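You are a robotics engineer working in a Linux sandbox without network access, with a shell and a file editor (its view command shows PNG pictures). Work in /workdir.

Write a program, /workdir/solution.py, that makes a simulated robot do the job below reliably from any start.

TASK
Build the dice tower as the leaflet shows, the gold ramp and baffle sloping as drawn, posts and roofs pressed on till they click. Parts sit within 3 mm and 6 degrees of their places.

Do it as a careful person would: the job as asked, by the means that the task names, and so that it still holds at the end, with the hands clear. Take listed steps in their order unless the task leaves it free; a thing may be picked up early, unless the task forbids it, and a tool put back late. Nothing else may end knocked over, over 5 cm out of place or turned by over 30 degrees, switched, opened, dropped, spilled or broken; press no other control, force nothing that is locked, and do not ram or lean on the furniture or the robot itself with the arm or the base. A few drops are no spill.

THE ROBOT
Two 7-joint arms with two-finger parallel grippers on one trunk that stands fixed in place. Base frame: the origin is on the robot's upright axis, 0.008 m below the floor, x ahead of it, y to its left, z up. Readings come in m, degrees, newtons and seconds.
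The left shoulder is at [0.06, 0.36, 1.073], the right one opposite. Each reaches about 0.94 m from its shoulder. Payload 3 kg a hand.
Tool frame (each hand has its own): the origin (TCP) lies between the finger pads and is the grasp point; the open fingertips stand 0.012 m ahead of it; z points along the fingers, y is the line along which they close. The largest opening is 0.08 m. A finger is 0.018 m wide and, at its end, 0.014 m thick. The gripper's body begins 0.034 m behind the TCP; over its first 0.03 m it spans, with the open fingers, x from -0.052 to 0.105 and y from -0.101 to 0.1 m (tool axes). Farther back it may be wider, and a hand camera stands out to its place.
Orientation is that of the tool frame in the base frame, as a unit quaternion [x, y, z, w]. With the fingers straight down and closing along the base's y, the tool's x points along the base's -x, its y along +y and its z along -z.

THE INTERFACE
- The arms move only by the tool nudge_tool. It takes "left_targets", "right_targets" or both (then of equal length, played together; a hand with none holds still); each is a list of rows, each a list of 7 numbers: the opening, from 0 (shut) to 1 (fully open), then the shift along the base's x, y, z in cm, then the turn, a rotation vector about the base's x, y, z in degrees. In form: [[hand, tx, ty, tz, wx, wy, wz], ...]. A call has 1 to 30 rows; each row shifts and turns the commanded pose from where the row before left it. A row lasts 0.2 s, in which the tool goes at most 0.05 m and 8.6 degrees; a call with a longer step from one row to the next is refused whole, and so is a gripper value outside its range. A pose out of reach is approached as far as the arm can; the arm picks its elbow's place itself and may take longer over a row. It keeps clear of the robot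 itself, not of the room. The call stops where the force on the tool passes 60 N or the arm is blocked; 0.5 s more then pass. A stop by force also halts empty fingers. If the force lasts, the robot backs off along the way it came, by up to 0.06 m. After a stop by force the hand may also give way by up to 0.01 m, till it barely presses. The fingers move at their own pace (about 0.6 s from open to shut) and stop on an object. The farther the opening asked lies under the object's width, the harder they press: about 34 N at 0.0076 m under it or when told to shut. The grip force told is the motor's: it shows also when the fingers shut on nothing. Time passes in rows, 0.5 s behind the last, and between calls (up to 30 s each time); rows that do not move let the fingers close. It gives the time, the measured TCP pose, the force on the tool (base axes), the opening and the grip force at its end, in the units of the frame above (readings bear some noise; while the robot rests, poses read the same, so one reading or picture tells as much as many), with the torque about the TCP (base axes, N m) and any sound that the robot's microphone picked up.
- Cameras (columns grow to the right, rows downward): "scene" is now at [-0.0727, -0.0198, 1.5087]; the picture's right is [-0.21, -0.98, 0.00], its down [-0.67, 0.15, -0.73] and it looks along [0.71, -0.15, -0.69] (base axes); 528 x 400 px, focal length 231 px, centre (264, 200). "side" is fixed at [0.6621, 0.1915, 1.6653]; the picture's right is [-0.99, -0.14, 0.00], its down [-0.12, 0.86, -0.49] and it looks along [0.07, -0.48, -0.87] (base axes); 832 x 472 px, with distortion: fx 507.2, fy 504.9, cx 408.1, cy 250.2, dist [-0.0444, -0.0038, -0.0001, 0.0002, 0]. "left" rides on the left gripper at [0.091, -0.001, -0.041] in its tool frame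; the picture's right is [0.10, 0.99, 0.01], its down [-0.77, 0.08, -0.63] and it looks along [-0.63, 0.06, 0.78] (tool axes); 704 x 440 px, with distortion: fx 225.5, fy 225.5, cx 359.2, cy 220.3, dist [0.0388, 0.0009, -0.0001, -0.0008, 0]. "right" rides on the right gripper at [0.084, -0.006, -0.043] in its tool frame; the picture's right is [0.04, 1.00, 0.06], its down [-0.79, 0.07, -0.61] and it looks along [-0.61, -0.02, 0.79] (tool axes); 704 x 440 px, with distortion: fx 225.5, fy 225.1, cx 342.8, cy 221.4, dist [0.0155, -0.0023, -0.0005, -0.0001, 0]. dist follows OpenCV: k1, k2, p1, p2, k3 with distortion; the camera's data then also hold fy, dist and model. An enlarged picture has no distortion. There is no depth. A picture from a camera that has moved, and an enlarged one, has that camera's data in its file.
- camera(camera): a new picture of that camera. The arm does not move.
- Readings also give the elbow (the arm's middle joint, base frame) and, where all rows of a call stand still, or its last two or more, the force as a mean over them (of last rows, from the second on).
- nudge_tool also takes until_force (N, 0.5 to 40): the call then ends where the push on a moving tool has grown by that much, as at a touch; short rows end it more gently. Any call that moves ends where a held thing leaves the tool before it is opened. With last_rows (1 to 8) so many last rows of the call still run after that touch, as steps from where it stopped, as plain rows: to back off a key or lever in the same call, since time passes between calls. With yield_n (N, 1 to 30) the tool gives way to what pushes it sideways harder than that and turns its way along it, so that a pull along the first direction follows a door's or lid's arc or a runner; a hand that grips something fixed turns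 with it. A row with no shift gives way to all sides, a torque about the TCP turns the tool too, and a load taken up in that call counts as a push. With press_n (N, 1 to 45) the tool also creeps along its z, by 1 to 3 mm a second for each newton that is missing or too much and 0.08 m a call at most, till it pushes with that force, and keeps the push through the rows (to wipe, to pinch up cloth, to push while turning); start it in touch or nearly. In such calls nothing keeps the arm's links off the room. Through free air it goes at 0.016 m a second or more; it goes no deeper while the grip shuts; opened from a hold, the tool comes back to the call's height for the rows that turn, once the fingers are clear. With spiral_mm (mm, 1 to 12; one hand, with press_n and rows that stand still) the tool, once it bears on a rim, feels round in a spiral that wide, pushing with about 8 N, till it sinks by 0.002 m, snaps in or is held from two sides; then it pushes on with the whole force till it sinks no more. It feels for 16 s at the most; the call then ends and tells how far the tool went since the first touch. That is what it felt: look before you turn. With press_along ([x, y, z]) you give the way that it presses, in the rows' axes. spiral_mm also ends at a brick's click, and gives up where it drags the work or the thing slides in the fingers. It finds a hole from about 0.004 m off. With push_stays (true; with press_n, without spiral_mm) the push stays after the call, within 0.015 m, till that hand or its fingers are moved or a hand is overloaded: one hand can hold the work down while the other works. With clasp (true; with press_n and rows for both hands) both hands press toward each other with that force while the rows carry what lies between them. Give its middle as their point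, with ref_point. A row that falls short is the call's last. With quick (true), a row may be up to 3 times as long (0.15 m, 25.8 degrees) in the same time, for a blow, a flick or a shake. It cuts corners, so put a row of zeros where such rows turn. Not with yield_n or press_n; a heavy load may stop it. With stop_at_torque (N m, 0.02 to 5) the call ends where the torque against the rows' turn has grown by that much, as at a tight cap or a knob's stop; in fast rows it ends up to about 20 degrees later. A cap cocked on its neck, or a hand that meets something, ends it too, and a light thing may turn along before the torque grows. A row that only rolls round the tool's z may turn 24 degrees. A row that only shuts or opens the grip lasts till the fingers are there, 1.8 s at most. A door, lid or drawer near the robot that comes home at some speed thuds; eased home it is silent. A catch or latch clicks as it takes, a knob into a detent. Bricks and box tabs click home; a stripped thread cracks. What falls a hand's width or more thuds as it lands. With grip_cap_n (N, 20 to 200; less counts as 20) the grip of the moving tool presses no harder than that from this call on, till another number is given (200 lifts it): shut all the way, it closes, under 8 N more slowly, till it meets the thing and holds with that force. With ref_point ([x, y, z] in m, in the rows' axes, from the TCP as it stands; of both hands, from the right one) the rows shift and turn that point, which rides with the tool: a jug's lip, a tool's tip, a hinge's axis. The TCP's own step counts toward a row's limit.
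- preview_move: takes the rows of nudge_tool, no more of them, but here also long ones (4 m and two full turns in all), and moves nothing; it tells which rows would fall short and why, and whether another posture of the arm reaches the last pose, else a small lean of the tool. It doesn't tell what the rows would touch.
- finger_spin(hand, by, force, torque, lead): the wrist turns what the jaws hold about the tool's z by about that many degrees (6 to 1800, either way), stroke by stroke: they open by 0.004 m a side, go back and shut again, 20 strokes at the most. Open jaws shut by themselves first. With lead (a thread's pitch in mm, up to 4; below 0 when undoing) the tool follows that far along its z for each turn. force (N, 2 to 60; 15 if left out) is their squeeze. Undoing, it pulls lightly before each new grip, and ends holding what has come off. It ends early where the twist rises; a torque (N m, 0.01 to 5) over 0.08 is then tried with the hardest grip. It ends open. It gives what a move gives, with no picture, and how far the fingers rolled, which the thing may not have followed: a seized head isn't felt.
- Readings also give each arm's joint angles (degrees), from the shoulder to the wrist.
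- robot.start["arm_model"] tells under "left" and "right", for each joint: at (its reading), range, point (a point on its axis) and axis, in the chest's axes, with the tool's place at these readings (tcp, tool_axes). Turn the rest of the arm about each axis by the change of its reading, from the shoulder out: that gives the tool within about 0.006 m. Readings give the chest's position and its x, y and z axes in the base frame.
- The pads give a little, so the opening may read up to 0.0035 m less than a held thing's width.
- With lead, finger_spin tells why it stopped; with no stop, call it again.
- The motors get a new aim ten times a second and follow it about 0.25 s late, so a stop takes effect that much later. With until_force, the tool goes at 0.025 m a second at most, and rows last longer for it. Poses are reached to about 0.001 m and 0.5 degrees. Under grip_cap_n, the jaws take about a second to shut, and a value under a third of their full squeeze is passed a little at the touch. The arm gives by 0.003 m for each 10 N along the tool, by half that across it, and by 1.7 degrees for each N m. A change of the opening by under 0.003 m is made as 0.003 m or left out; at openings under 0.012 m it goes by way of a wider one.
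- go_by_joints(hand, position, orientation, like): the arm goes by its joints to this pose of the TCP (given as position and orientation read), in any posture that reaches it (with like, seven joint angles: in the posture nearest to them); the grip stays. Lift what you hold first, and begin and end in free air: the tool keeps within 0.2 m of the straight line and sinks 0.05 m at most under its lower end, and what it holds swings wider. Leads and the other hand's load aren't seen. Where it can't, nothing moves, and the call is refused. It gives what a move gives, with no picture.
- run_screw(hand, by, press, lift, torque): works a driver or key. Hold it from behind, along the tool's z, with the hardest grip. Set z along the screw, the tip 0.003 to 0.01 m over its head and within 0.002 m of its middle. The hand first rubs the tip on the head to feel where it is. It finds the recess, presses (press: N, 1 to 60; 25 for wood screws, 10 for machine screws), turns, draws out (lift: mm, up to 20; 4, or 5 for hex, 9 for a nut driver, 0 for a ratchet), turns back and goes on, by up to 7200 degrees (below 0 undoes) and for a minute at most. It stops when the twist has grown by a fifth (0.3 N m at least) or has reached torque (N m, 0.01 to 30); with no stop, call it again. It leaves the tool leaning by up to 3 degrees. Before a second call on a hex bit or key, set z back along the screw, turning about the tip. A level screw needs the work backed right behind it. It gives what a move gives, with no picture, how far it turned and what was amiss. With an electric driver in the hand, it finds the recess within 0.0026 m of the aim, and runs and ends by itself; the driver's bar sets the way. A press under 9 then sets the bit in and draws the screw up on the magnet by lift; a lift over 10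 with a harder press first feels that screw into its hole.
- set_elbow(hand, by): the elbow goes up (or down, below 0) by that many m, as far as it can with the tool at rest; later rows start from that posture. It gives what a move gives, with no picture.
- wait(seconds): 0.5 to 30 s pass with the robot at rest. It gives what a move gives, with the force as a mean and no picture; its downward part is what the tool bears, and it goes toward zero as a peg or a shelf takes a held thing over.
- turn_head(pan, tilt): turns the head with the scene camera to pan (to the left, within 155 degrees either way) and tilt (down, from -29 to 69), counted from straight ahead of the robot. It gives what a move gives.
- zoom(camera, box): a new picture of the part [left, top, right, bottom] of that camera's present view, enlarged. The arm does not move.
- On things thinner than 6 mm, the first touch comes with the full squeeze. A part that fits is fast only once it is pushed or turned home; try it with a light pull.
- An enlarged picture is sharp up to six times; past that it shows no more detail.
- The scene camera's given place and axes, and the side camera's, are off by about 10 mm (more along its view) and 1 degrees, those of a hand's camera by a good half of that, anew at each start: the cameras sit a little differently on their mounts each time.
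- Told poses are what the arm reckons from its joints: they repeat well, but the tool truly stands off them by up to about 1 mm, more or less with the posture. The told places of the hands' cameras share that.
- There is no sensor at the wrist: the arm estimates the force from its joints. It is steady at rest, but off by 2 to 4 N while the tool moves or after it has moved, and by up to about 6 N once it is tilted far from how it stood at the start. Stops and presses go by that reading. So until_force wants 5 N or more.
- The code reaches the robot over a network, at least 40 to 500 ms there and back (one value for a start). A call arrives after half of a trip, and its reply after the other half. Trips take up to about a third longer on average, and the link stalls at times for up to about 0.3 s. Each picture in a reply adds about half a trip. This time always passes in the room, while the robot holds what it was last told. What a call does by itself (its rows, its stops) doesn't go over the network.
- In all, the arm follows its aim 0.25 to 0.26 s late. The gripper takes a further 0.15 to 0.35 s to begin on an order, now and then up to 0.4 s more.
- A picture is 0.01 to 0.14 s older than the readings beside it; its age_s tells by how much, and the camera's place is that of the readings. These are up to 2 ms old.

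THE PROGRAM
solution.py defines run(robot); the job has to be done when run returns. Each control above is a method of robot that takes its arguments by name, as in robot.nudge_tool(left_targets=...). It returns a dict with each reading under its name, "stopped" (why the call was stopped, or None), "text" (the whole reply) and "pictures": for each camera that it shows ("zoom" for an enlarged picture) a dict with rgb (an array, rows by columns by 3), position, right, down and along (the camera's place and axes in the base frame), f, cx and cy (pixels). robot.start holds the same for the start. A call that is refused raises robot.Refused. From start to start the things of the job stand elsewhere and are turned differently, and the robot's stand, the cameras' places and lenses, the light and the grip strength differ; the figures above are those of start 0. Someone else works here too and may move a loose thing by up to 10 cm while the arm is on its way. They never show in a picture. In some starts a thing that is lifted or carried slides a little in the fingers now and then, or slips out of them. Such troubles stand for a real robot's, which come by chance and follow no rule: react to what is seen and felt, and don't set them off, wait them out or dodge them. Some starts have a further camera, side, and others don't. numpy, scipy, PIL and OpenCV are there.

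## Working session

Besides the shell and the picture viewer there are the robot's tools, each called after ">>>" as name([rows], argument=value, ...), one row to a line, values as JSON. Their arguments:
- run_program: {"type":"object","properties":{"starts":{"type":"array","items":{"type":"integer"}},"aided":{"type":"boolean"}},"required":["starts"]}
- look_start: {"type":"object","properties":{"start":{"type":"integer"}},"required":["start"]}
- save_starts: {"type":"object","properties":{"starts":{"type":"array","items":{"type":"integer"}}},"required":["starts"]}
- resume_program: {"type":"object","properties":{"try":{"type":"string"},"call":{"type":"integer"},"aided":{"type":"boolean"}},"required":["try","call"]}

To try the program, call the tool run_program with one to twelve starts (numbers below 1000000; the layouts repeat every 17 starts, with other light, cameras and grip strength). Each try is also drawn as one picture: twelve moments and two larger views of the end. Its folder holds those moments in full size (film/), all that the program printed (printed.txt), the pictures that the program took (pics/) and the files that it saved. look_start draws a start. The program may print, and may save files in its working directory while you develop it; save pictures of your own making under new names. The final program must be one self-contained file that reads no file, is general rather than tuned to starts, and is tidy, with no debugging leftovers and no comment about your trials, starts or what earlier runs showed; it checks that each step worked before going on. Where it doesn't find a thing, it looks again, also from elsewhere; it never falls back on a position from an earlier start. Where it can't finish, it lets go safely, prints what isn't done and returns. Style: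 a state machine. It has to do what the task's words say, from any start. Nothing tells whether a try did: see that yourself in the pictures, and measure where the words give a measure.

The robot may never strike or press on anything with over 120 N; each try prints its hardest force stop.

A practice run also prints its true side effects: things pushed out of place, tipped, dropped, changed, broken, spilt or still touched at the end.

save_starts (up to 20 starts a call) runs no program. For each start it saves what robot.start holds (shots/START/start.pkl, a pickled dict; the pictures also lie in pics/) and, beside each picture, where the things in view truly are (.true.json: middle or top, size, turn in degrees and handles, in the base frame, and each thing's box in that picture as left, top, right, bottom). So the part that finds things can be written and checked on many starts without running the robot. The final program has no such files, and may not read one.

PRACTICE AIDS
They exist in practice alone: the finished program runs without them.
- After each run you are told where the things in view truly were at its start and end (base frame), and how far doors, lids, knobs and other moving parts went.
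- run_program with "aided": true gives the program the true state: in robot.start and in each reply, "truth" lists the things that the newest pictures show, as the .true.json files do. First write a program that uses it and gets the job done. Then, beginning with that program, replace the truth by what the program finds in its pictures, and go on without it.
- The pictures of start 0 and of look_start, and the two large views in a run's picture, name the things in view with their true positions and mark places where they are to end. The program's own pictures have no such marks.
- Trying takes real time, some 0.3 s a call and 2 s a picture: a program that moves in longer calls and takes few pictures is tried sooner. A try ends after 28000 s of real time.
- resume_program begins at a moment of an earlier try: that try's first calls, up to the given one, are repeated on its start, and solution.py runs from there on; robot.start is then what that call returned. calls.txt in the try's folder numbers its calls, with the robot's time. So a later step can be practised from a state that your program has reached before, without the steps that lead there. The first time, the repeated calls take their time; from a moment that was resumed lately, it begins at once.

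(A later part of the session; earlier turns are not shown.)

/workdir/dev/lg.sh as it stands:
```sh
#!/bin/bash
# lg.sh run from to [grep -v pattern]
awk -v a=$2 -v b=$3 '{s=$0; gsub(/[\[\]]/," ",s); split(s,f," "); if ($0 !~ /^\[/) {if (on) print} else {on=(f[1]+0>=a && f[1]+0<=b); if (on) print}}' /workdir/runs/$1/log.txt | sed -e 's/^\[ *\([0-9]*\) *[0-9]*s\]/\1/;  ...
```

```bash
cd /workdir && cp /tmp/final_046.py solution.py && dev/lg.sh 047_start4008 50 420 'recognise|steered|likeliest' | cut -c1-170 | head -170
```

```text
73 plain wall [831.5 45.3 750.4] yaw 178.2 tilt 0.0 [0.04 0.09]
73 plain wall [790.3 46.6 750.4] yaw 178.2 tilt 0.0 [0.05 0.09]
73 window wall [749.2 47.9 750.4] yaw 178.2 tilt 0.0 [0.15 0.67]
73 window wall [708. 49.2 750.4] yaw 178.2 tilt 0.0 [0.11 0.61]
73 window wall [692.8 -420.6 750.4] yaw -1.9 tilt 0.0 [0.1 0.59]
73 plain wall [734. -422. 750.4] yaw -1.9 tilt 0.0 [0.03 0.07]
73 window wall [775.1 -423.3 750.4] yaw -1.9 tilt 0.0 [0.14 0.66]
73 gate wall [816.2 -424.7 750.4] yaw -1.9 tilt 0.0 [0.03 0.27]
75 front [536. -145.2 746.6] yaw -2.4 tilt 0.0
75 CHOOSE_SITE 
75 path 13 [725.7 -161.7 761.6] yaw -4.6 tilt 0.0 -> [593.4 -126.6 761.6] yaw -94.6 tilt 0.0
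75 SLIDE 
77 sight courtyard [0.1 -0.3 0.18 0.02] 0.91 [0.91] T [-0.2 0.4 1.8] yaw 0.5 tilt 0/0.0
79 sight courtyard [-0.21 0.32 0.08 -0.] 0.85 [0.85] T [-0.3 0.7 1.8] yaw 0.5 tilt 0/0.0
83 grasped width 5.6/5.6 [1.09 0. 0.08 0. 0. 0.] [-0.1 0.3 -0.2]
87 ! row 8
91 sight courtyard [-0.65 -0.03 -0.27 -0.03] 0.81 [0.81] T [-0. -0.1 1.3] yaw -0.3 tilt 0/0.0
91 TAKE ramp by left width 47 lean +16 cost 1.8 [0. 0. -3.]
95 sight ramp [-2.2 -1.3 0.25 0.03] 1.0 [1.] T [-1. -0.2 0.9] yaw 0.1 tilt 0/0.0
97 sight ramp [1.02 0.76 0.34 -0.11] 0.98 [0.99] T [-0.3 0.8 1.3] yaw 0.0 tilt 0/0.0
105 grasped width 46.7/46.8 [0.39 0. 0.49 0. 0.15 0.] [0.5 -0.6 2.]
108 in hand [0.4 0.08 0.76 -0.01 0.67 -0.] [0.67, 0.22, 0.66, 0.47, 0.78, 0.77, 0.58, 0.56] w 46.7 T [-0.1 -0. 0.5] yaw -0.5 tilt 0/0.4
109 sight courtyard [-0.97 -0.23 0.1 0.11] 0.83 [0.83] T [-0.3 0.9 1.4] yaw -0.2 tilt 0/0.0
112 aim: hand [1.09 0.1 0.51 -0.02 0.61 -0.] tower [0.78 0.4 0.48 -0.04 0.22 -0.08] [0.79, 0.24, 0.77, 0.62, 0.57, 0.81, 0.8, 0.7, 0.69, 0.71] T [0.3 0.5 0.9] yaw -0.1 ti
113 {'uf': 16} free at [-0. 0.17 4.71 0.15 -0.05 0.23] F [-1.5 2. 0.5] w 46.7 
114 ! row 6
114 {'uf': 8} STOP at [-0.2 -0.05 -0.77 0.08 0.04 0.14] F [-0.9 0.5 0.4] w 46.7 
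118 sight ramp [-0.09 0.25 -0.15 0.09] 0.84 [0.84] T [-0.1 1. 0.4] yaw -0.1 tilt 0/0.0
119 seated ramp [0.99, 0.19] T [-0.1 1. 0.4] yaw -0.1 tilt 0/0.0
119 TAKE post by right width 17 lean +0 cost 0.0 [36. 36. -9.]
123 sight post [-0.03 0.11 0.02 0.03] 0.82 [0.82] T [-0.1 1.2 0.7] yaw 0.1 tilt 0/0.0
125 sight post [-0.03 -0.2 0.18 -0.05] 0.85 [0.85] T [-0.1 1.4 0.9] yaw 0.1 tilt 0/0.0
128 grasped width 16.8/16.8 [-0.01 0. 0.01 -0. -0. 0.] [0.1 0.7 0.2]
130 ! heard: thud | stopped in row 9 (right hand): the held thing left the tool; the commanded pose is now the measured one
130 carry_over TROUBLE the fingers do not hold the post shares [0.85 0.83 0.64]
130 TROUBLE the fingers do not hold the post
130 RECOVER 
136 sight courtyard [0.3 0.35 -0.01 -0.17] 0.77 [0.77] T [0.4 0.7 1.3] yaw -0.3 tilt 0/0.0
137 sight courtyard [-0.11 -0.02 0.02 0.06] 0.86 [0.86] T [0.3 0.8 1.3] yaw -0.2 tilt 0/0.0
164 SEEK post [688. -75. 959.] [670.3 -22.6 755.] yaw 2.1 tilt 90.0 T [0.1 -0.3 0.] yaw 0.1 tilt 90/90.0
169 sight crown [0.11 -0.27 0.08 0.01] 0.84 [0.85] T [0.4 0.8 0.4] yaw -0.0 tilt 0/0.0
171 sight roof [0.55 0.22 0.01 1.01] 0.91 [0.92] 
173 sight roof [0.32 -0.13 0. 1.58] 0.92 [0.92] 
175 sight roof [0.2 -0.05 0.01 -1.27] 0.93 [0.93] 
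177 sight roof [0.02 -0.03 0.01 0.72] 0.93 [0.94] 
181 sight baffle [-1.05 -0.97 -0.26 0.] 0.89 [0.9] T [-1.2 0.4 0.4] yaw 0.1 tilt 0/0.0
181 CHOOSE_SITE 
181 TAKE post by left width 31 lean -60 cost 10.4 aside [815. -181.7 779.2] yaw 86.6 tilt 99.8 ROUGH
183 sight post [-0.89 -0.12 0.88 0.] 0.91 [0.92] T [-0.8 0.6 0.2] yaw 0.1 tilt 90/90.0
185 sight post [1.08 -0.08 -0.99 0.] 0.87 [0.87] T [0.5 -0.4 0.2] yaw -0.1 tilt 90/90.0
189 grasped width 15.2/31.0 [1.06 -0. -2.14 -0. 0.1 -0.] [-1.3 0.1 5.5]
190 SET_DOWN 
191 in hand [1.06 -0. -2.14 -0. 0.1 -0.] [] w 5.8 T [9.4 -129.1 107.9] yaw -1.3 tilt 0/99.8
195 SHORT [1.2 -1.7 4.7]
196 SHORT [-1.6 3.1 -9.2]
197 REVIEW 
197 RECOVER 
203 sight courtyard [-0.01 -0.01 -0.03 -0.06] 0.79 [0.79] T [0.4 0.8 1.2] yaw -0.3 tilt 0/0.0
204 sight courtyard [0.14 -0.06 -0.02 0.04] 0.85 [0.85] T [0.3 0.7 1.2] yaw -0.3 tilt 0/0.0
229 SEEK post [756. -181. 769.] [817.8 -136.6 755.] yaw 117.8 tilt 90.0 T [-0.2 0.9 0.] yaw 5.8 tilt 90/90.0
232 sight crown [0.22 -0.15 -0.15 0.02] 0.83 [0.85] T [0.6 1. 0.2] yaw -0.0 tilt 0/0.0
234 sight roof [-0.11 -0.45 0.01 1.09] 0.94 [0.94] 
236 sight roof [0.06 0.17 0.01 0.56] 0.92 [0.94] 
238 sight roof [0.12 0.24 0.01 -1.11] 0.9 [0.92] 
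240 sight roof [-0.14 -0.09 0.01 0.17] 0.91 [0.92] 
244 sight baffle [6.06 9.66 -0.09 -0.28] 0.07 [0.96] T [-1.5 0.2 0.3] yaw -0.2 tilt 0/0.0
244 CHOOSE_SITE 
244 TAKE post by right width 17 lean -90 cost 24.3 aside [755.5 -120.9 755.] yaw -90.0 tilt 90.0 shallow
248 sight post [-0.08 0.09 0.2 -0.] 0.92 [0.92] T [-0.3 0.7 0.1] yaw 5.8 tilt 90/90.0
250 sight post [0.32 -0.15 0.26 0.] 0.93 [0.93] T [-0.6 0.7 -0.2] yaw 5.8 tilt 90/90.0
252 ! row 9
254 grasped width 16.1/16.8 [0.74 0. 0.01 -0. 0.25 -0.] [0.3 -0.5 0.4]
255 SET_DOWN 
257 in hand [0.52 -0.07 -0.62 0.02 0.25 0.] [0.88, 0.88, 0.87, 0.85, 0.87, 0.79] w 16.1 T [-0.2 0. 0.5] yaw 5.1 tilt 90/89.7
260 ! row 11
263 REVIEW 
263 RECOVER 
267 sight courtyard [-0.08 -0.1 0.02 -0.06] 0.78 [0.78] T [0.2 0.7 1.2] yaw -0.3 tilt 0/0.0
268 sight courtyard [0.08 -0.2 0.03 0.04] 0.87 [0.87] T [-0. 0.7 1.3] yaw -0.3 tilt 0/0.0
293 SEEK post [756. -181. 755.] [755.5 -120.5 755.] yaw 115.7 tilt 90.0 T [-0.2 1.2 0.] yaw 25.7 tilt 90/90.0
296 sight crown [-0.02 0.18 0.2 -0.03] 0.86 [0.86] T [0.5 1. 0.4] yaw -0.1 tilt 0/0.0
298 sight roof [-0.1 0.09 0. 0.38] 0.92 [0.91] 
300 sight roof [-0.14 -0. 0. 0.97] 0.94 [0.94] 
302 sight roof [0.18 -0.25 0.01 -0.86] 0.92 [0.92] 
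304 sight roof [0.06 0.11 0.02 -0.07] 0.91 [0.92] 
308 sight baffle [0.1 -0.05 0.04 0.12] 0.96 [0.96] T [-1.4 0.1 0.4] yaw -0.1 tilt 0/0.0
308 CHOOSE_SITE 
308 TAKE post by right width 17 lean +45 cost 11.2 [-36. 36. -9.] shallow
312 sight post [-0.14 0.22 0.42 0.] 0.94 [0.94] T [-0.1 0.7 0.2] yaw 25.6 tilt 90/90.0
314 sight post [-0.24 0.05 0.19 -0.] 0.96 [0.96] T [-0. 0.6 0.4] yaw 25.6 tilt 90/90.0
316 ! row 9
318 grasped width 16.8/16.8 [0.64 0. -0.74 0. -0.15 0.] [-0.6 -1.3 -0.6]
322 in hand [0.38 -0.12 -0.41 -0.04 -0.24 0.] [0.94, 0.82, 0.94, 0.85, 0.89, 0.94, 0.94, 0.94, 0.85] w 16.8 T [-0.3 0.4 0.2] yaw -0.3 tilt 0/0.2
323 sight courtyard [0.93 -0.08 -0.09 -0.04] 0.85 [0.86] T [-0.1 -0.2 1.2] yaw -0.3 tilt 0/0.0
326 aim: hand [0.27 -0.28 -0.64 0.08 -0.09 -0.] tower [0.07 -0.31 -0.42 0.03 0.02 0.01] [0.91, 0.83, 0.91, 0.9, 0.91, 0.9, 0.91, 0.77] T [-0.2 0. 0.4] yaw -0.3 tilt 0/0.3
327 {'uf': 16} free at [-0.15 -0.44 12.06 -0.37 0.21 0.01] F [-0.9 -2.1 -1.3] w 16.8 
328 {'uf': 16} free at [0.42 0.06 11.62 0.09 -0.36 0.02] F [-0.5 -2.3 -1.3] w 16.8 
329 {'uf': 16} free at [0.42 0.06 11.72 0.09 -0.36 0.02] F [-0.4 -2.2 -1.3] w 16.8 
330 {'uf': 16} free at [-0.02 0.08 11.77 0.18 0.05 -0.03] F [-0.3 -2.3 -1.3] w 16.8 
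331 ! row 9
331 {'uf': 8} STOP at [-0.26 0.04 2.36 0.14 0.23 0.05] F [0.1 -2. -0.5] w 16.8 
332 ! row 6
332 {'uf': 18} STOP at [-0.32 -0.47 2.36 0.14 0.23 0.05] F [-0.1 -2.3 0.1] w 16.8 
333 ! row 8
333 {'uf': 28} STOP at [-0.43 -0.38 2.16 0.22 0.16 0.08] F [-0.2 -2.2 1.5] w 16.8 
334 ! heard: snap | row 11
334 {'uf': 40} STOP at [-1.18 -1.86 0.97 -0.32 0.17 0.12] F [-1.7 -3. 3.] w 16.8 CLICK
337 CHOOSE_SITE 
337 TAKE post by right width 17 lean +0 cost 0.0 [36. 36. -9.]
339 sight post [0.23 -0.09 -0.13 0.06] 0.85 [0.87] T [-0.2 1.1 0.8] yaw 0.1 tilt 0/0.0
341 sight post [-0.29 -0.13 -0.23 -0.] 0.86 [0.86] T [0.1 1.2 0.5] yaw 0.1 tilt 0/0.0
344 grasped width 16.8/16.8 [-0.41 0. -0.62 0. -0.34 0.] [0.1 0.9 -0.6]
347 in hand [-0.92 0.28 18.47 -0.04 -0.27 0.] [0.57, 0.83, 0.65, 0.85, 0.84, 0.85, 0.74] w 15.8 T [-0.6 -0.3 1.7] yaw 0.4 tilt 1/0.1
348 sight courtyard [0.32 1.38 0.15 0.02] 0.91 [0.91] T [0.2 0.3 1.3] yaw -0.3 tilt 0/0.0
351 aim: hand [-1.17 0.3 18.29 -0.05 -0.07 0.] tower [-0.01 -0.17 0.17 -0.04 0.08 -0.05] [0.87, 0.87, 0.89, 0.83, 0.89, 0.83, 0.77] T [0.1 -0.8 0.9] yaw -0.1 tilt 1/0.3
352 {'uf': 16} free at [-0.68 -0.01 11.23 -0.02 0.15 0.21] F [-0.2 1.3 -1.2] w 15.8 
353 {'uf': 16} free at [0.14 0.32 12.44 0.06 0.24 0.21] F [-0.2 1.6 -1.4] w 15.8 
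354 {'uf': 16} free at [-0.63 0.25 12.23 0.07 0.07 0.21] F [-0.4 1.3 -1.6] w 15.8 
355 {'uf': 16} free at [0.87 0.19 12.23 -0. -0.17 -0.12] F [-0.2 1.2 -1.7] w 15.8 
356 {'uf': 16} free at [-0.24 0.31 12.13 -0. -0.17 -0.12] F [-0.4 1.2 -1.6] w 15.8 
357 ! row 9
357 {'uf': 8} STOP at [-0.22 0.12 2.13 -0. -0.17 -0.12] F [-0.3 0.3 -0.8] w 15.8 
358 ! row 7
358 {'uf': 18} STOP at [-0.2 0.96 1.93 0.15 -0. -0.12] F [0.8 1.2 0.4] w 15.8 
359 ! heard: snap | row 10
359 {'uf': 28} STOP at [-1.15 4.22 0.83 0.56 -0.07 -0.12] F [-1.7 -0.5 -0.7] w 15.8 CLICK
362 TAKE post by right width 17 lean +5 cost 0.4 [36. -36. -9.]
364 sight post [-0.04 0.5 -0.05 0.01] 0.89 [0.9] T [0.3 0.4 0.5] yaw 0.1 tilt 0/0.0
366 sight post [0.22 0.15 -0.02 -0.] 0.87 [0.87] T [0.1 0.2 0.5] yaw 0.1 tilt 0/0.0
369 grasped width 16.8/16.8 [-0.22 0. -0.02 0. 0.05 0.] [-0.6 -0.8 -1.3]
372 in hand [-0.45 0.13 -0.29 -0.12 0. -0.] [0.8, 0.63, 0.8, 0.81, 0.81, 0.8, 0.8] w 16.8 T [-0.3 0.8 0.3] yaw -0.3 tilt 0/0.2
373 sight courtyard [-3.1 1.4 0.21 0.17] 0.86 [0.86] T [-0.3 1.3 1.5] yaw -0.1 tilt 0/0.0
376 aim: hand [-0.2 -0.12 -0.19 -0.14 -0.08 -0.] tower [0.43 0.04 0.25 0.01 -0.01 0.04] [0.81, 0.72, 0.8, 0.8, 0.83, 0.74, 0.72, 0.83] T [0.4 1.2 0.4] yaw -0.3 tilt 0/0.2
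377 {'uf': 16} free at [0.38 -0.03 11.46 -0.33 0.11 -0.2] F [0.5 0.2 -0.8] w 16.8 
378 {'uf': 16} free at [-0.49 0.7 11.26 0.25 0.05 0.18] F [0.6 0. -1.2] w 16.8 
379 {'uf': 16} free at [-0.31 0.92 12.46 0.25 0.05 0.18] F [0.3 0. -1.5] w 16.8 
380 {'uf': 16} free at [-0.29 -1.12 12.26 -0.23 0.03 0.2] F [0.5 -0.2 -1.7] w 16.8 
381 {'uf': 16} free at [-0.12 0.05 11.46 -0.32 0.11 0.05] F [0.2 -0.6 -2.1] w 16.8 
382 ! row 9
382 {'uf': 8} STOP at [-0.41 -0.07 0.76 -0.32 0.11 0.05] F [-0.2 0.5 -1.] w 16.8 
383 ! row 6
383 {'uf': 18} STOP at [-0.16 -0.12 0.76 -0.24 0.03 0.04] F [-0.2 0.6 -0.4] w 16.8 
384 ! row 8
384 {'uf': 28} STOP at [-0.55 0.43 0.66 -0.31 0.11 0.21] F [0.3 0.8 0.3] w 16.8 
385 ! heard: snap | row 11
385 {'uf': 40} STOP at [-0.02 0.31 -0.44 0. 0.12 0.03] F [-1.4 -1.4 4.6] w 16.8 CLICK
388 TAKE post by right width 17 lean +15 cost 1.7 [-36. -36. -9.]
390 sight post [-0.18 -0.44 -0. -0.02] 0.93 [0.93] T [0.4 1.3 0.5] yaw 0.1 tilt 0/0.0
392 sight post [-0.05 -0.3 0.23 -0.08] 0.92 [0.92] T [0.5 1.6 0.7] yaw 0.1 tilt 0/0.0
397 grasped width 16.9/16.8 [-0.08 0. -0.05 0. -0.05 0.] [0.3 1.6 -0.6]
400 in hand [-0.1 0.28 -0.03 -0.06 0.12 0.] [0.92, 0.8, 0.92, 0.8, 0.93, 0.91, 0.92, 0.92] w 16.8 T [-0.3 0.9 0.7] yaw -0.1 tilt 1/0.4
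401 sight courtyard [0.93 -0.02 0.09 0.15] 0.82 [0.81] T [-0.5 0.4 1.6] yaw 0.0 tilt 0/0.0
404 aim: hand [-0.33 0.17 -0.11 -0. -0.05 0.] tower [0.08 -0. 0.15 -0.01 -0.01 -0.05] [0.83, 0.65, 0.85, 0.7, 0.82, 0.81, 0.89, 0.85, 0.84] T [-0.4 0.7 0.6] yaw -0.0 tilt
405 {'uf': 16} free at [-0.48 0.34 11.94 0.21 0.12 -0.01] F [-0.9 -0.4 0.2] w 16.8 
406 {'uf': 16} free at [-0.62 -0.66 12.05 -0.44 0.25 0.08] F [-1. 0.3 0.1] w 16.8 
407 {'uf': 16} free at [-0.63 -0.39 11.95 -0.28 0.26 0.05] F [-1. 0.2 0.1] w 16.8 
408 {'uf': 16} free at [0.02 0.38 11.94 0.21 0.12 -0.01] F [-1.2 -0.4 -0.4] w 16.8 
409 {'uf': 16} free at [0.02 0.38 11.84 0.21 0.12 -0.01] F [-1.1 -0.4 -0.3] w 16.8 
410 ! row 7
410 {'uf': 8} STOP at [0.01 0.22 1.24 0.14 -0.29 -0.] F [-0.5 -0.7 0.9] w 16.8 
411 ! row 6
411 {'uf': 18} STOP at [-0.06 0.65 0.94 -0.25 -0.23 0.14] F [-0.6 -1.7 1.5] w 16.8 
412 ! heard: snap | row 8
412 {'uf': 28} STOP at [0.36 0.58 -0.26 -0.09 -0.06 0.19] F [-2. -2.5 1.8] w 16.8 CLICK
```

```bash
cd /workdir && cat src/10_geometry.py src/20_kit.py
```

```text
"""Builds the dice tower.

The hand cameras find each thing by fitting the edges of its model to their
pictures. A planner picks an arm and a grip for each of the leaflet's steps, and
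the state machine at the end of this file takes, fits and checks part by part.

Lengths are in millimetres and angles in degrees. A pose is a 4 x 4 matrix.
"""
import contextlib
import copy
import functools
import itertools
from dataclasses import dataclass, replace

import cv2
import numpy as np
from scipy import ndimage
from scipy.spatial import ConvexHull
from scipy.spatial.transform import Rotation


# ---------------------------------------------------------------- geometry

UP = np.array([0.0, 0.0, 1.0])


def shift(x=0.0, y=0.0, z=0.0):
    pose = np.eye(4)
    pose[:3, 3] = x, y, z
    return pose


def turn(x=0.0, y=0.0, z=0.0):
    """The pose that turns by this rotation vector."""
    pose = np.eye(4)
    pose[:3, :3] = cv2.Rodrigues(np.radians([float(x), float(y), float(z)]))[0]
    return pose


def moved(values):
    """The pose of three shifts and a rotation vector."""
    return shift(*values[:3]) @ turn(*values[3:6])


def about(point, change):
    """The change made about this point rather than the origin."""
    return shift(*point) @ change @ shift(*-point)


def swell(factor):
    return np.diag([factor, factor, factor, 1.0])


def inverse(pose):
    return np.linalg.inv(pose)


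def frame_of(origin, x, y):
    pose = np.zeros(np.shape(origin)[:-1] + (4, 4))
    pose[..., :3, :] = np.stack([x, y, np.cross(x, y), origin], -1)
    pose[..., 3, 3] = 1
    return pose


def carry(pose, points):
    """The points as a pose carries them, or as each of a stack of poses does."""
    offset = pose[:3, 3] if pose.ndim == 2 else pose[..., None, :3, 3]
    return np.asarray(points, float) @ np.swapaxes(pose[..., :3, :3], -1, -2) + offset


def place_of(pose):
    return pose[:3, 3].copy()


def yaw_of(pose):
    return float(np.degrees(np.arctan2(pose[1, 0], pose[0, 0])))


def tilt_of(pose):
    return float(np.degrees(np.arccos(np.clip(pose[2, 2], -1, 1))))


def turn_between(a, b):
    """The rotation vector, in base axes, that takes pose a to pose b."""
    return Rotation.from_matrix(b[:3, :3] @ a[:3, :3].T).as_rotvec(degrees=True)


def length(vectors):
    return np.linalg.norm(vectors, axis=-1)


def dot(a, b):
    return (a * b).sum(-1)


def unit(vectors):
    return vectors / np.maximum(length(vectors), 1e-12)[..., None]


def wrap(angle, period=360.0):
    return (angle + period / 2) % period - period / 2


def box(x0, x1, y0, y1, z0, z1):
    return np.array(list(itertools.product((x0, x1), (y0, y1), (z0, z1))), float)


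def ring(radius, z, x=0.0, y=0.0, sides=24):
    angles = np.arange(sides) * 2 * np.pi / sides
    return np.c_[x + radius * np.cos(angles), y + radius * np.sin(angles), np.full(sides, z)]


def prism(profile, y0, y1):
    return np.array([(x, y, z) for x, z in profile for y in (y0, y1)], float)


def hull(*corners):
    return np.vstack(corners)


def four_ways(solids):
    return [carry(turn(z=90 * k), solid) for k in range(4) for solid in solids]


def outline(corners, closed=True):
    corners = np.asarray(corners, float)
    return list(zip(corners, np.roll(corners, -1, axis=0)))[:None if closed else -1]


def rectangle(x0, x1, y0, y1):
    return np.array([(x0, y0, 0), (x1, y0, 0), (x1, y1, 0), (x0, y1, 0)], float)


def span(reach, step):
    return np.arange(-(reach // step), reach // step + 1) * float(step)


def grid(*axes):
    return np.stack(np.meshgrid(*axes, indexing='ij'), -1).reshape(-1, len(axes)).astype(float)


def surface(solids, spacing):
    """Points all over the faces of convex solids."""
    points = []
    for solid in solids:
        for a, b, c in solid[ConvexHull(solid).simplices]:
            steps = np.linspace(0, 1, 2 + int(2 * max(length(b - a), length(c - a)) / spacing))
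            shares = grid(steps, steps)
            points.append(a + shares[shares.sum(1) < 1.001] @ [b - a, c - a])
    points = np.vstack(points)
    return np.vstack([points[np.unique(np.round(points / spacing), axis=0, return_index=True)[1]], *solids])


def chord(planes, starts, ways, grow=0.0):
    """How far from their starts lines enter a convex solid, grown by so much, and leave it."""
    rate = ways @ planes[:, :3].T
    rate[abs(rate) < 1e-9] = 1e-9
    meet = (grow - planes[:, 3] - starts @ planes[:, :3].T) / rate
    return np.where(rate < 0, meet, -np.inf).max(-1), np.where(rate > 0, meet, np.inf).min(-1)


class Shape:
    """A union of convex solids, with points along the edges that a camera can see."""

    def __init__(self, solids, marks=(), scale=1.0, spacing=1.5):
        self.solids = [np.asarray(solid, float) * scale for solid in solids]
        self.corners = np.vstack(self.solids)
        self.middle = (self.corners.min(0) + self.corners.max(0)) / 2
        self.radius = length(self.corners - self.middle).max()
        meshes = [ConvexHull(solid) for solid in self.solids]
        self.planes = [np.unique(mesh.equations.round(6), axis=0) for mesh in meshes]
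        rows = []
        for mesh in meshes:
            for face, neighbours in enumerate(mesh.neighbors):
                for corner, other in enumerate(neighbours):
                    one, two = mesh.equations[face, :3], mesh.equations[other, :3]
                    if other > face and one @ two < 0.9999:
                        a, b = mesh.points[np.delete(mesh.simplices[face], corner)]
                        rows += self._along(a, b, one, two, spacing)
        rows = np.array(rows)
        filled = self._filled_around(rows[:, 0], rows[:, 1], rows[:, 2])
        smooth = (rows[:, 2] * rows[:, 3]).sum(1) > 0.94
        real = np.where(smooth, filled < 0.56, (abs(filled - 0.5) > 0.04) & (filled < 0.9))
        rows, smooth, filled = rows[real], smooth[real], filled[real]
        drawn = [row for a, b in marks
                 for row in self._along(a * scale, b * scale, np.zeros(3), np.zeros(3), spacing)]
        rows = np.concatenate([rows, np.reshape(drawn, (-1, 4, 3))])
        self.points, self.tangents, self.face_a, self.face_b = rows.transpose(1, 0, 2)
        self.smooth = np.r_[smooth, np.zeros(len(drawn), bool)]
        self.hollow = np.r_[filled > 0.56, np.zeros(len(drawn), bool)]
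        self.drawn = np.arange(len(rows)) >= len(smooth)

    @staticmethod
    def _along(a, b, face_a, face_b, spacing):
        count = max(1, int(round(length(b - a) / spacing)))
        return [(a + (b - a) * (k + 0.5) / count, unit(b - a), face_a, face_b) for k in range(count)]

    def _filled_around(self, points, tangents, normals):
        """The share of a small circle round each edge point that lies in the shape."""
        angles = (np.arange(36) + 0.5)[:, None, None] * np.pi / 18
        circle = points + 0.1 * (np.cos(angles) * normals + np.sin(angles) * np.cross(tangents, normals))
        return (self.distance(circle.reshape(-1, 3)) < 0).reshape(36, -1).mean(0)

    def stressing(self, way, times):
        """This shape with the edges that run this way counting so many times."""
        twin, counts = copy.copy(self), np.where(abs(self.tangents @ way) > 0.9, times, 1)
        for name in ('points', 'tangents', 'face_a', 'face_b', 'smooth', 'hollow', 'drawn'):
            setattr(twin, name, np.repeat(getattr(self, name), counts, 0))
        return twin

    def distance(self, points):
        """How far each point is outside the shape at least; below zero inside."""
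        return np.min([(points @ planes[:, :3].T + planes[:, 3]).max(1) for planes in self.planes], axis=0)

    def hides(self, points, eye, grow):
        """Which points the shape, grown by so much, hides from the eye."""
        hidden = np.zeros(len(points), bool)
        rays = unit(points - eye)
        reach = length(points - eye)
        near = np.flatnonzero(length(np.cross(rays, self.middle - eye)) < self.radius + 2 * abs(grow))
        for planes in self.planes if len(near) else ():
            enter, leave = chord(planes, eye, rays[near], grow)
            hidden[near] |= enter.clip(0) < np.minimum(leave, reach[near] - 0.2)
        return hidden


# ----------------------------------------------------------------- the kit

DOWN = turn(y=180)
PAD_MIDDLE = 3.0
PLINTH = 16.0
CORNER = 38.0
SLOTS = (-66.0, -22.0, 22.0, 66.0)
SLOT_FLOOR = 4.0
NECK_WIDTH = 10.0
SIDELONG = [lean for lean in span(145, 5) if abs(lean) > 30]


@dataclass(eq=False)
class Grip:
    """The tool's pose in a part's frame, the width there, and how much less this grip is liked.

    In a shallow grip the fingertips stand on what the part lies on. In a rough
    one the part may shift as the fingers close, so it is only carried off.
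    """
    pose: np.ndarray
    width: float
    cost: float
    shallow: bool = False
    rough: bool = False

    @property
    def opening(self):
        return max(self.width + 9, 15.0)


class Kind:
    """A sort of part.

    Its turns leave it looking the same. It is gripped by its holds, and when
    it has fallen by its rescues too. Its rests are how it can be let go on the
    table, upright first, and relay is what such a stop costs. By its tops a
    fingertip can draw it along while it stands.
    """

    def __init__(self, name, colour, scale, solids, marks=(), turns=1, holds=(), rescues=(), tips=((0, 0),), pale=(),
                 tops=(), relay=12.0):
        self.name, self.colour, self.scale, self.relay = name, colour, scale, relay
        self.tops = [(np.multiply(point, scale), cost) for point, cost in tops]
        self.shape = Shape([*solids, *pale], marks, scale)
        self.pale = [Shape([solid], (), scale) for solid in pale]
        self.turns = [turn(z=360 * k / turns) for k in range(turns)]
        self.grips = [grip for hold in holds for grip in self._grips(*hold)]
        self.usual = len(self.grips)
        self.grips += [grip for hold in rescues for grip in self._grips(*hold)
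                       if BODY.distance(carry(inverse(grip.pose), self.shape.points[::5])).min() > 4]
        self.costs = np.array([grip.cost for grip in self.grips])
        self.tools = np.array([[twist @ grip.pose for twist in self.turns] for grip in self.grips])
        self.rests = [self.lying(turn(*tip)) for tip in tips]

    def _grips(self, point, headings, leans, width, cost, shallow=False):
        for heading, lean in itertools.product(headings, leans):
            pose = (shift(*np.multiply(point, self.scale)) @ turn(z=heading) @ turn(y=-lean) @ DOWN
                    @ shift(z=-PAD_MIDDLE))
            if shallow:
                side = np.sign(lean)
                beyond = (side * carry(pose, TIP)[:, 0]).max() - (side * self.shape.corners[:, 0]).max()
                pose = shift(-side * (beyond + 0.5)) @ pose
            yield Grip(pose, width * self.scale, cost, shallow)

    def lying(self, attitude):
        """The pose in this attitude with the middle over the origin and the lowest corner at its height."""
        x, y, _ = carry(attitude, self.shape.middle)
        return shift(-x, -y, -carry(attitude, self.shape.corners)[:, 2].min()) @ attitude


@dataclass(eq=False)
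class Seat:
    """A part's place in the courtyard's frame.

    Ledges are the heights over that place at which a badly aimed part lands.
    From as high as slide the part is guided, and gets home by itself. A part
    that has to click has a neck, the height from which it is narrow.
    """
    kind: Kind
    pose: np.ndarray
    ledges: tuple
    slide: float
    neck: float

    @property
    def clicks(self):
        return self.neck > 0


class Kit:
    """The parts at the size that this kit has, and the leaflet's steps."""

    def __init__(self, scale):
        self.scale = scale
        self.courtyard = self._courtyard()
        self.ramp, self.baffle = self._ramp(), self._baffle()
        self.post, self.crown, self.roof = self._post(), self._crown(), self._roof()
        self.gate, self.plain, self.window = map(self._wall, ('gate wall', 'plain wall', 'window wall'))
        self.post_rack = Kind('post rack', 'warm', scale, [box(-93, 93, -18, 18, 0, 15)], turns=2)
        self.wall_rack = Kind('wall rack', 'warm', scale, [box(-88, 88, -42, 42, 0, 15)], turns=2)
        self.leaflet = self._leaflet()
        sides = range(4)
        self.steps = [
            self._seats(self.ramp, (0, 0, -3), [0], [3]),
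            self._seats(self.post, (CORNER, CORNER, -10), sides, [10], neck=115),
            self._seats(self.gate, (-CORNER, 0, 0), [0], [119, 105], slide=90),
            self._seats(self.plain, (-CORNER, 0, 0), [1, 2, 3], [119, 105], slide=90),
            self._seats(self.baffle, (0, 0, 50), [0], [69, 55], slide=8),
            self._seats(self.window, (-CORNER, 0, 54), sides, [65, 51], slide=36),
            self._seats(self.crown, (0, 0, 105), [0], [14]),
            self._seats(self.roof, (CORNER, CORNER, 110), sides, [9], neck=27)]
        self.parts = [step[0].kind for step in self.steps]

    def _seats(self, kind, place, sides, ledges, slide=0, neck=0):
        return [Seat(kind, turn(z=90 * side) @ shift(*np.multiply(place, self.scale)),
                     tuple(np.multiply(ledges, self.scale)), slide * self.scale, neck * self.scale) for side in sides]

    def _courtyard(self):
        """Its origin is the tower's middle on the plinth, with the lawn toward -x."""
        solids = [box(-56, 56, -56, 56, -14, 0), box(-146, -56, -56, 56, -14, -10), box(-146, -140, -56, 56, -14, 10)]
        solids += [box(-146, -140, y, y + 12, 10, 14) for y in range(-56, 45, 20)]
        for y in (-56, 50):
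            solids.append(box(-146, -58, y, y + 6, -14, 10))
            solids += [box(x, x + 12, y, y + 6, 10, 14) for x in range(-130, -69, 20)]
        hollows = [rectangle(-27.5, 27.5, -25.5, 25.5)] + four_ways([rectangle(28.7, 47.3, 28.7, 47.3)])
        holds = [((x, y, 3.5), (0, 180), (-15, 0, 15), 6, cost) for x, cost in ((-72, 0), (-114, 2)) for y in (-53, 53)]
        holds.append(((-143, 0, 3.5), (90, 270), (-15, 0, 15), 6, 4))
        return Kind('courtyard', 'green', self.scale, solids, sum(map(outline, hollows), []), holds=holds)

    @staticmethod
    def _leaflet():
        """A tent card with its foot at the origin, cut in slices so that a height map follows its slope."""
        slope = carry(turn(y=30), [0, 0, 1])[::2]
        steps = np.linspace(0, 296, 21)
        solids = [prism([low * slope, high * slope, (high * slope[0], 0), (low * slope[0], 0)], -205, 205)
                  for low, high in zip(steps, steps[1:])]
        lines = [((0, -196, z), (0, 196, z)) for z in (9.5, 94, 180, 265)]
        lines += [((0, y, 94), (0, y, 265)) for y in span(196, 98)]
        return Kind('leaflet', 'blue', 1.0, solids, carry(turn(y=30), lines))

    def _ramp(self):
        wedge = prism([(-27, 0), (-27, 4.5), (17, 32), (27, 32), (27, 0)], -25, 25)
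        holds = [((x, 0, z), (0, 180), span(48, 8), 50, cost)
                 for x, z, cost in ((12, 18, 0), (17, 28, 1.5), (0, 17, 2), (-10, 15, 6))]
        tops = [((22, 0, 32), 0), ((20, -17, 32), 5), ((20, 17, 32), 5)]
        rescues = [((x, y, z), (heading, heading + 180), span(175, 7), width, cost)
                   for x, y, z, heading, width, cost in ((12, 0, 16, 0, 50, 1), (0, 0, 10, 0, 50, 2),
                                                         (0, -12, 4, 90, 54, 5), (0, 12, 4, 90, 54, 5))]
        return Kind('ramp', 'warm', self.scale, [wedge], holds=holds, rescues=rescues, tops=tops,
                    tips=((0, 0), (0, 25), (0, -25), (25, 0), (-25, 0), (0, 90)))

    def _baffle(self):
        solids = [box(-43, -24, -28.2, 28.2, 0, 4), box(24, 43, -28.2, 28.2, 0, 4),
                  box(-24, 24, 24, 43, 0, 4), box(-24, 24, -43, -24, 0, 4),
                  prism([(-27, 0), (-27, 30), (-20, 30), (-1, 5), (-1, 0)], -24, 24)]
        holds = [((-13, 0, z), (0, 180), span(40, 5), 48, cost) for z, cost in ((17, 0), (23, 1))]
        return Kind('baffle', 'warm', self.scale, solids, holds=holds, tops=[((34, 0, 4), 0), ((-23.5, 0, 30), 2)])

    def _post(self):
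        solids = four_ways([hull(box(2.45, 9, 2.45, 9, 10, 111), box(4.3, 9, 4.3, 9, 115, 115))])
        solids += [box(-9, 9, -9, 9, 0.7, 10), box(-4.7, 4.7, -4.7, 4.7, 0, 115),
                   hull(ring(4, 115), ring(4, 126), ring(2.6, 129))]
        rescues = [((0, 0, z), (0,), SIDELONG, 18, 1, True) for z in (102, 80, 55, 20)]
        return Kind('post', 'blue', self.scale, solids, turns=4, holds=[((0, 0, 102), (0,), span(50, 5), 18, 0)],
                    rescues=rescues, tips=((0, 0), (0, 90)))

    def _wall(self, name):
        gate = name == 'gate wall'
        jamb = hull(box(-2.1, 2.1, 20, 30.6, 0, 50), box(-1.7, 1.7, 33, 33, 2, 48))
        solids = [box(-2.1, 2.1, -20, 20, 40 if gate else 0, 50), jamb, jamb * [1, -1, 1]]
        lines = [((20 if gate else 11, z), (30.2, z)) for z in grid([10, 20, 30, 40], [-0.3, 0.3]).sum(1)]
        lines += [((30.2, 0), (30.2, 50)), ((20, 10), (20, 20)), ((20, 30), (20, 40)), ((10, 40), (10, 50))]
        if name == 'window wall':
            lines += outline([(0, 11.5), (8, 11.5), (8, 29), (5, 35), (0, 39)], closed=False)
            lines += outline([(10.7, 10), (10.7, 33), (6.5, 39), (0, 43)], closed=False)
        joints = [np.c_[[x, x], line] * [1, side, 1] for line in lines for x in (-2.1, 2.1) for side in (-1, 1)]
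        holds = [((0, 0, 43), (90,), span(20, 10), 4, 0), ((0, 0, 44), (0,), span(50, 5), 66, 1)]
        rescues = [((0, 0, z), (0,), leans, 66, cost, shallow) for z in (44, 32, 20, 8)
                   for leans, cost, shallow in ((span(170, 10), 2, False), (SIDELONG, 4, True))]
        return Kind(name, None, self.scale, solids, joints, turns=2, holds=holds, rescues=rescues,
                    tips=((0, 0), (0, 90)), relay=40.0)

    def _crown(self):
        side = [box(27, 52, -52, 52, 0, 5), box(46, 52, -22, 22, 5, 14)]
        side += [box(46, 52, y, y + 10, 14, 19) for y in (-22, -5, 12)]
        holes = sum(map(outline, four_ways([ring(4.7, 5, CORNER, CORNER)])), [])
        return Kind('crown', 'blue', self.scale, four_ways(side), holes, turns=4,
                    holds=[((49, 0, 17), (90, 270), span(20, 10), 6, 0)],
                    tops=[(point, 0) for point in four_ways([(33, 0, 5)])])

    def _roof(self):
        solids = [hull(ring(12.55, 16), ring(6, 26.6)), hull(ring(6, 26.6), ring(0.8, 40))]
        rescues = [((-3 * np.sin(np.radians(lean)), 0, 13), (0,), (lean,), 24.5, 2) for lean in span(175, 7)]
        return Kind('roof', 'red', self.scale, solids, turns=24, holds=[((0, 0, 15), (0,), span(36, 12), 24.5, 0)],
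                    rescues=rescues, tips=((0, 0), (0, 15), (0, 30), (0, 88), (0, 116)),
                    pale=[hull(ring(12.1, 0), ring(12.1, 16))])
```

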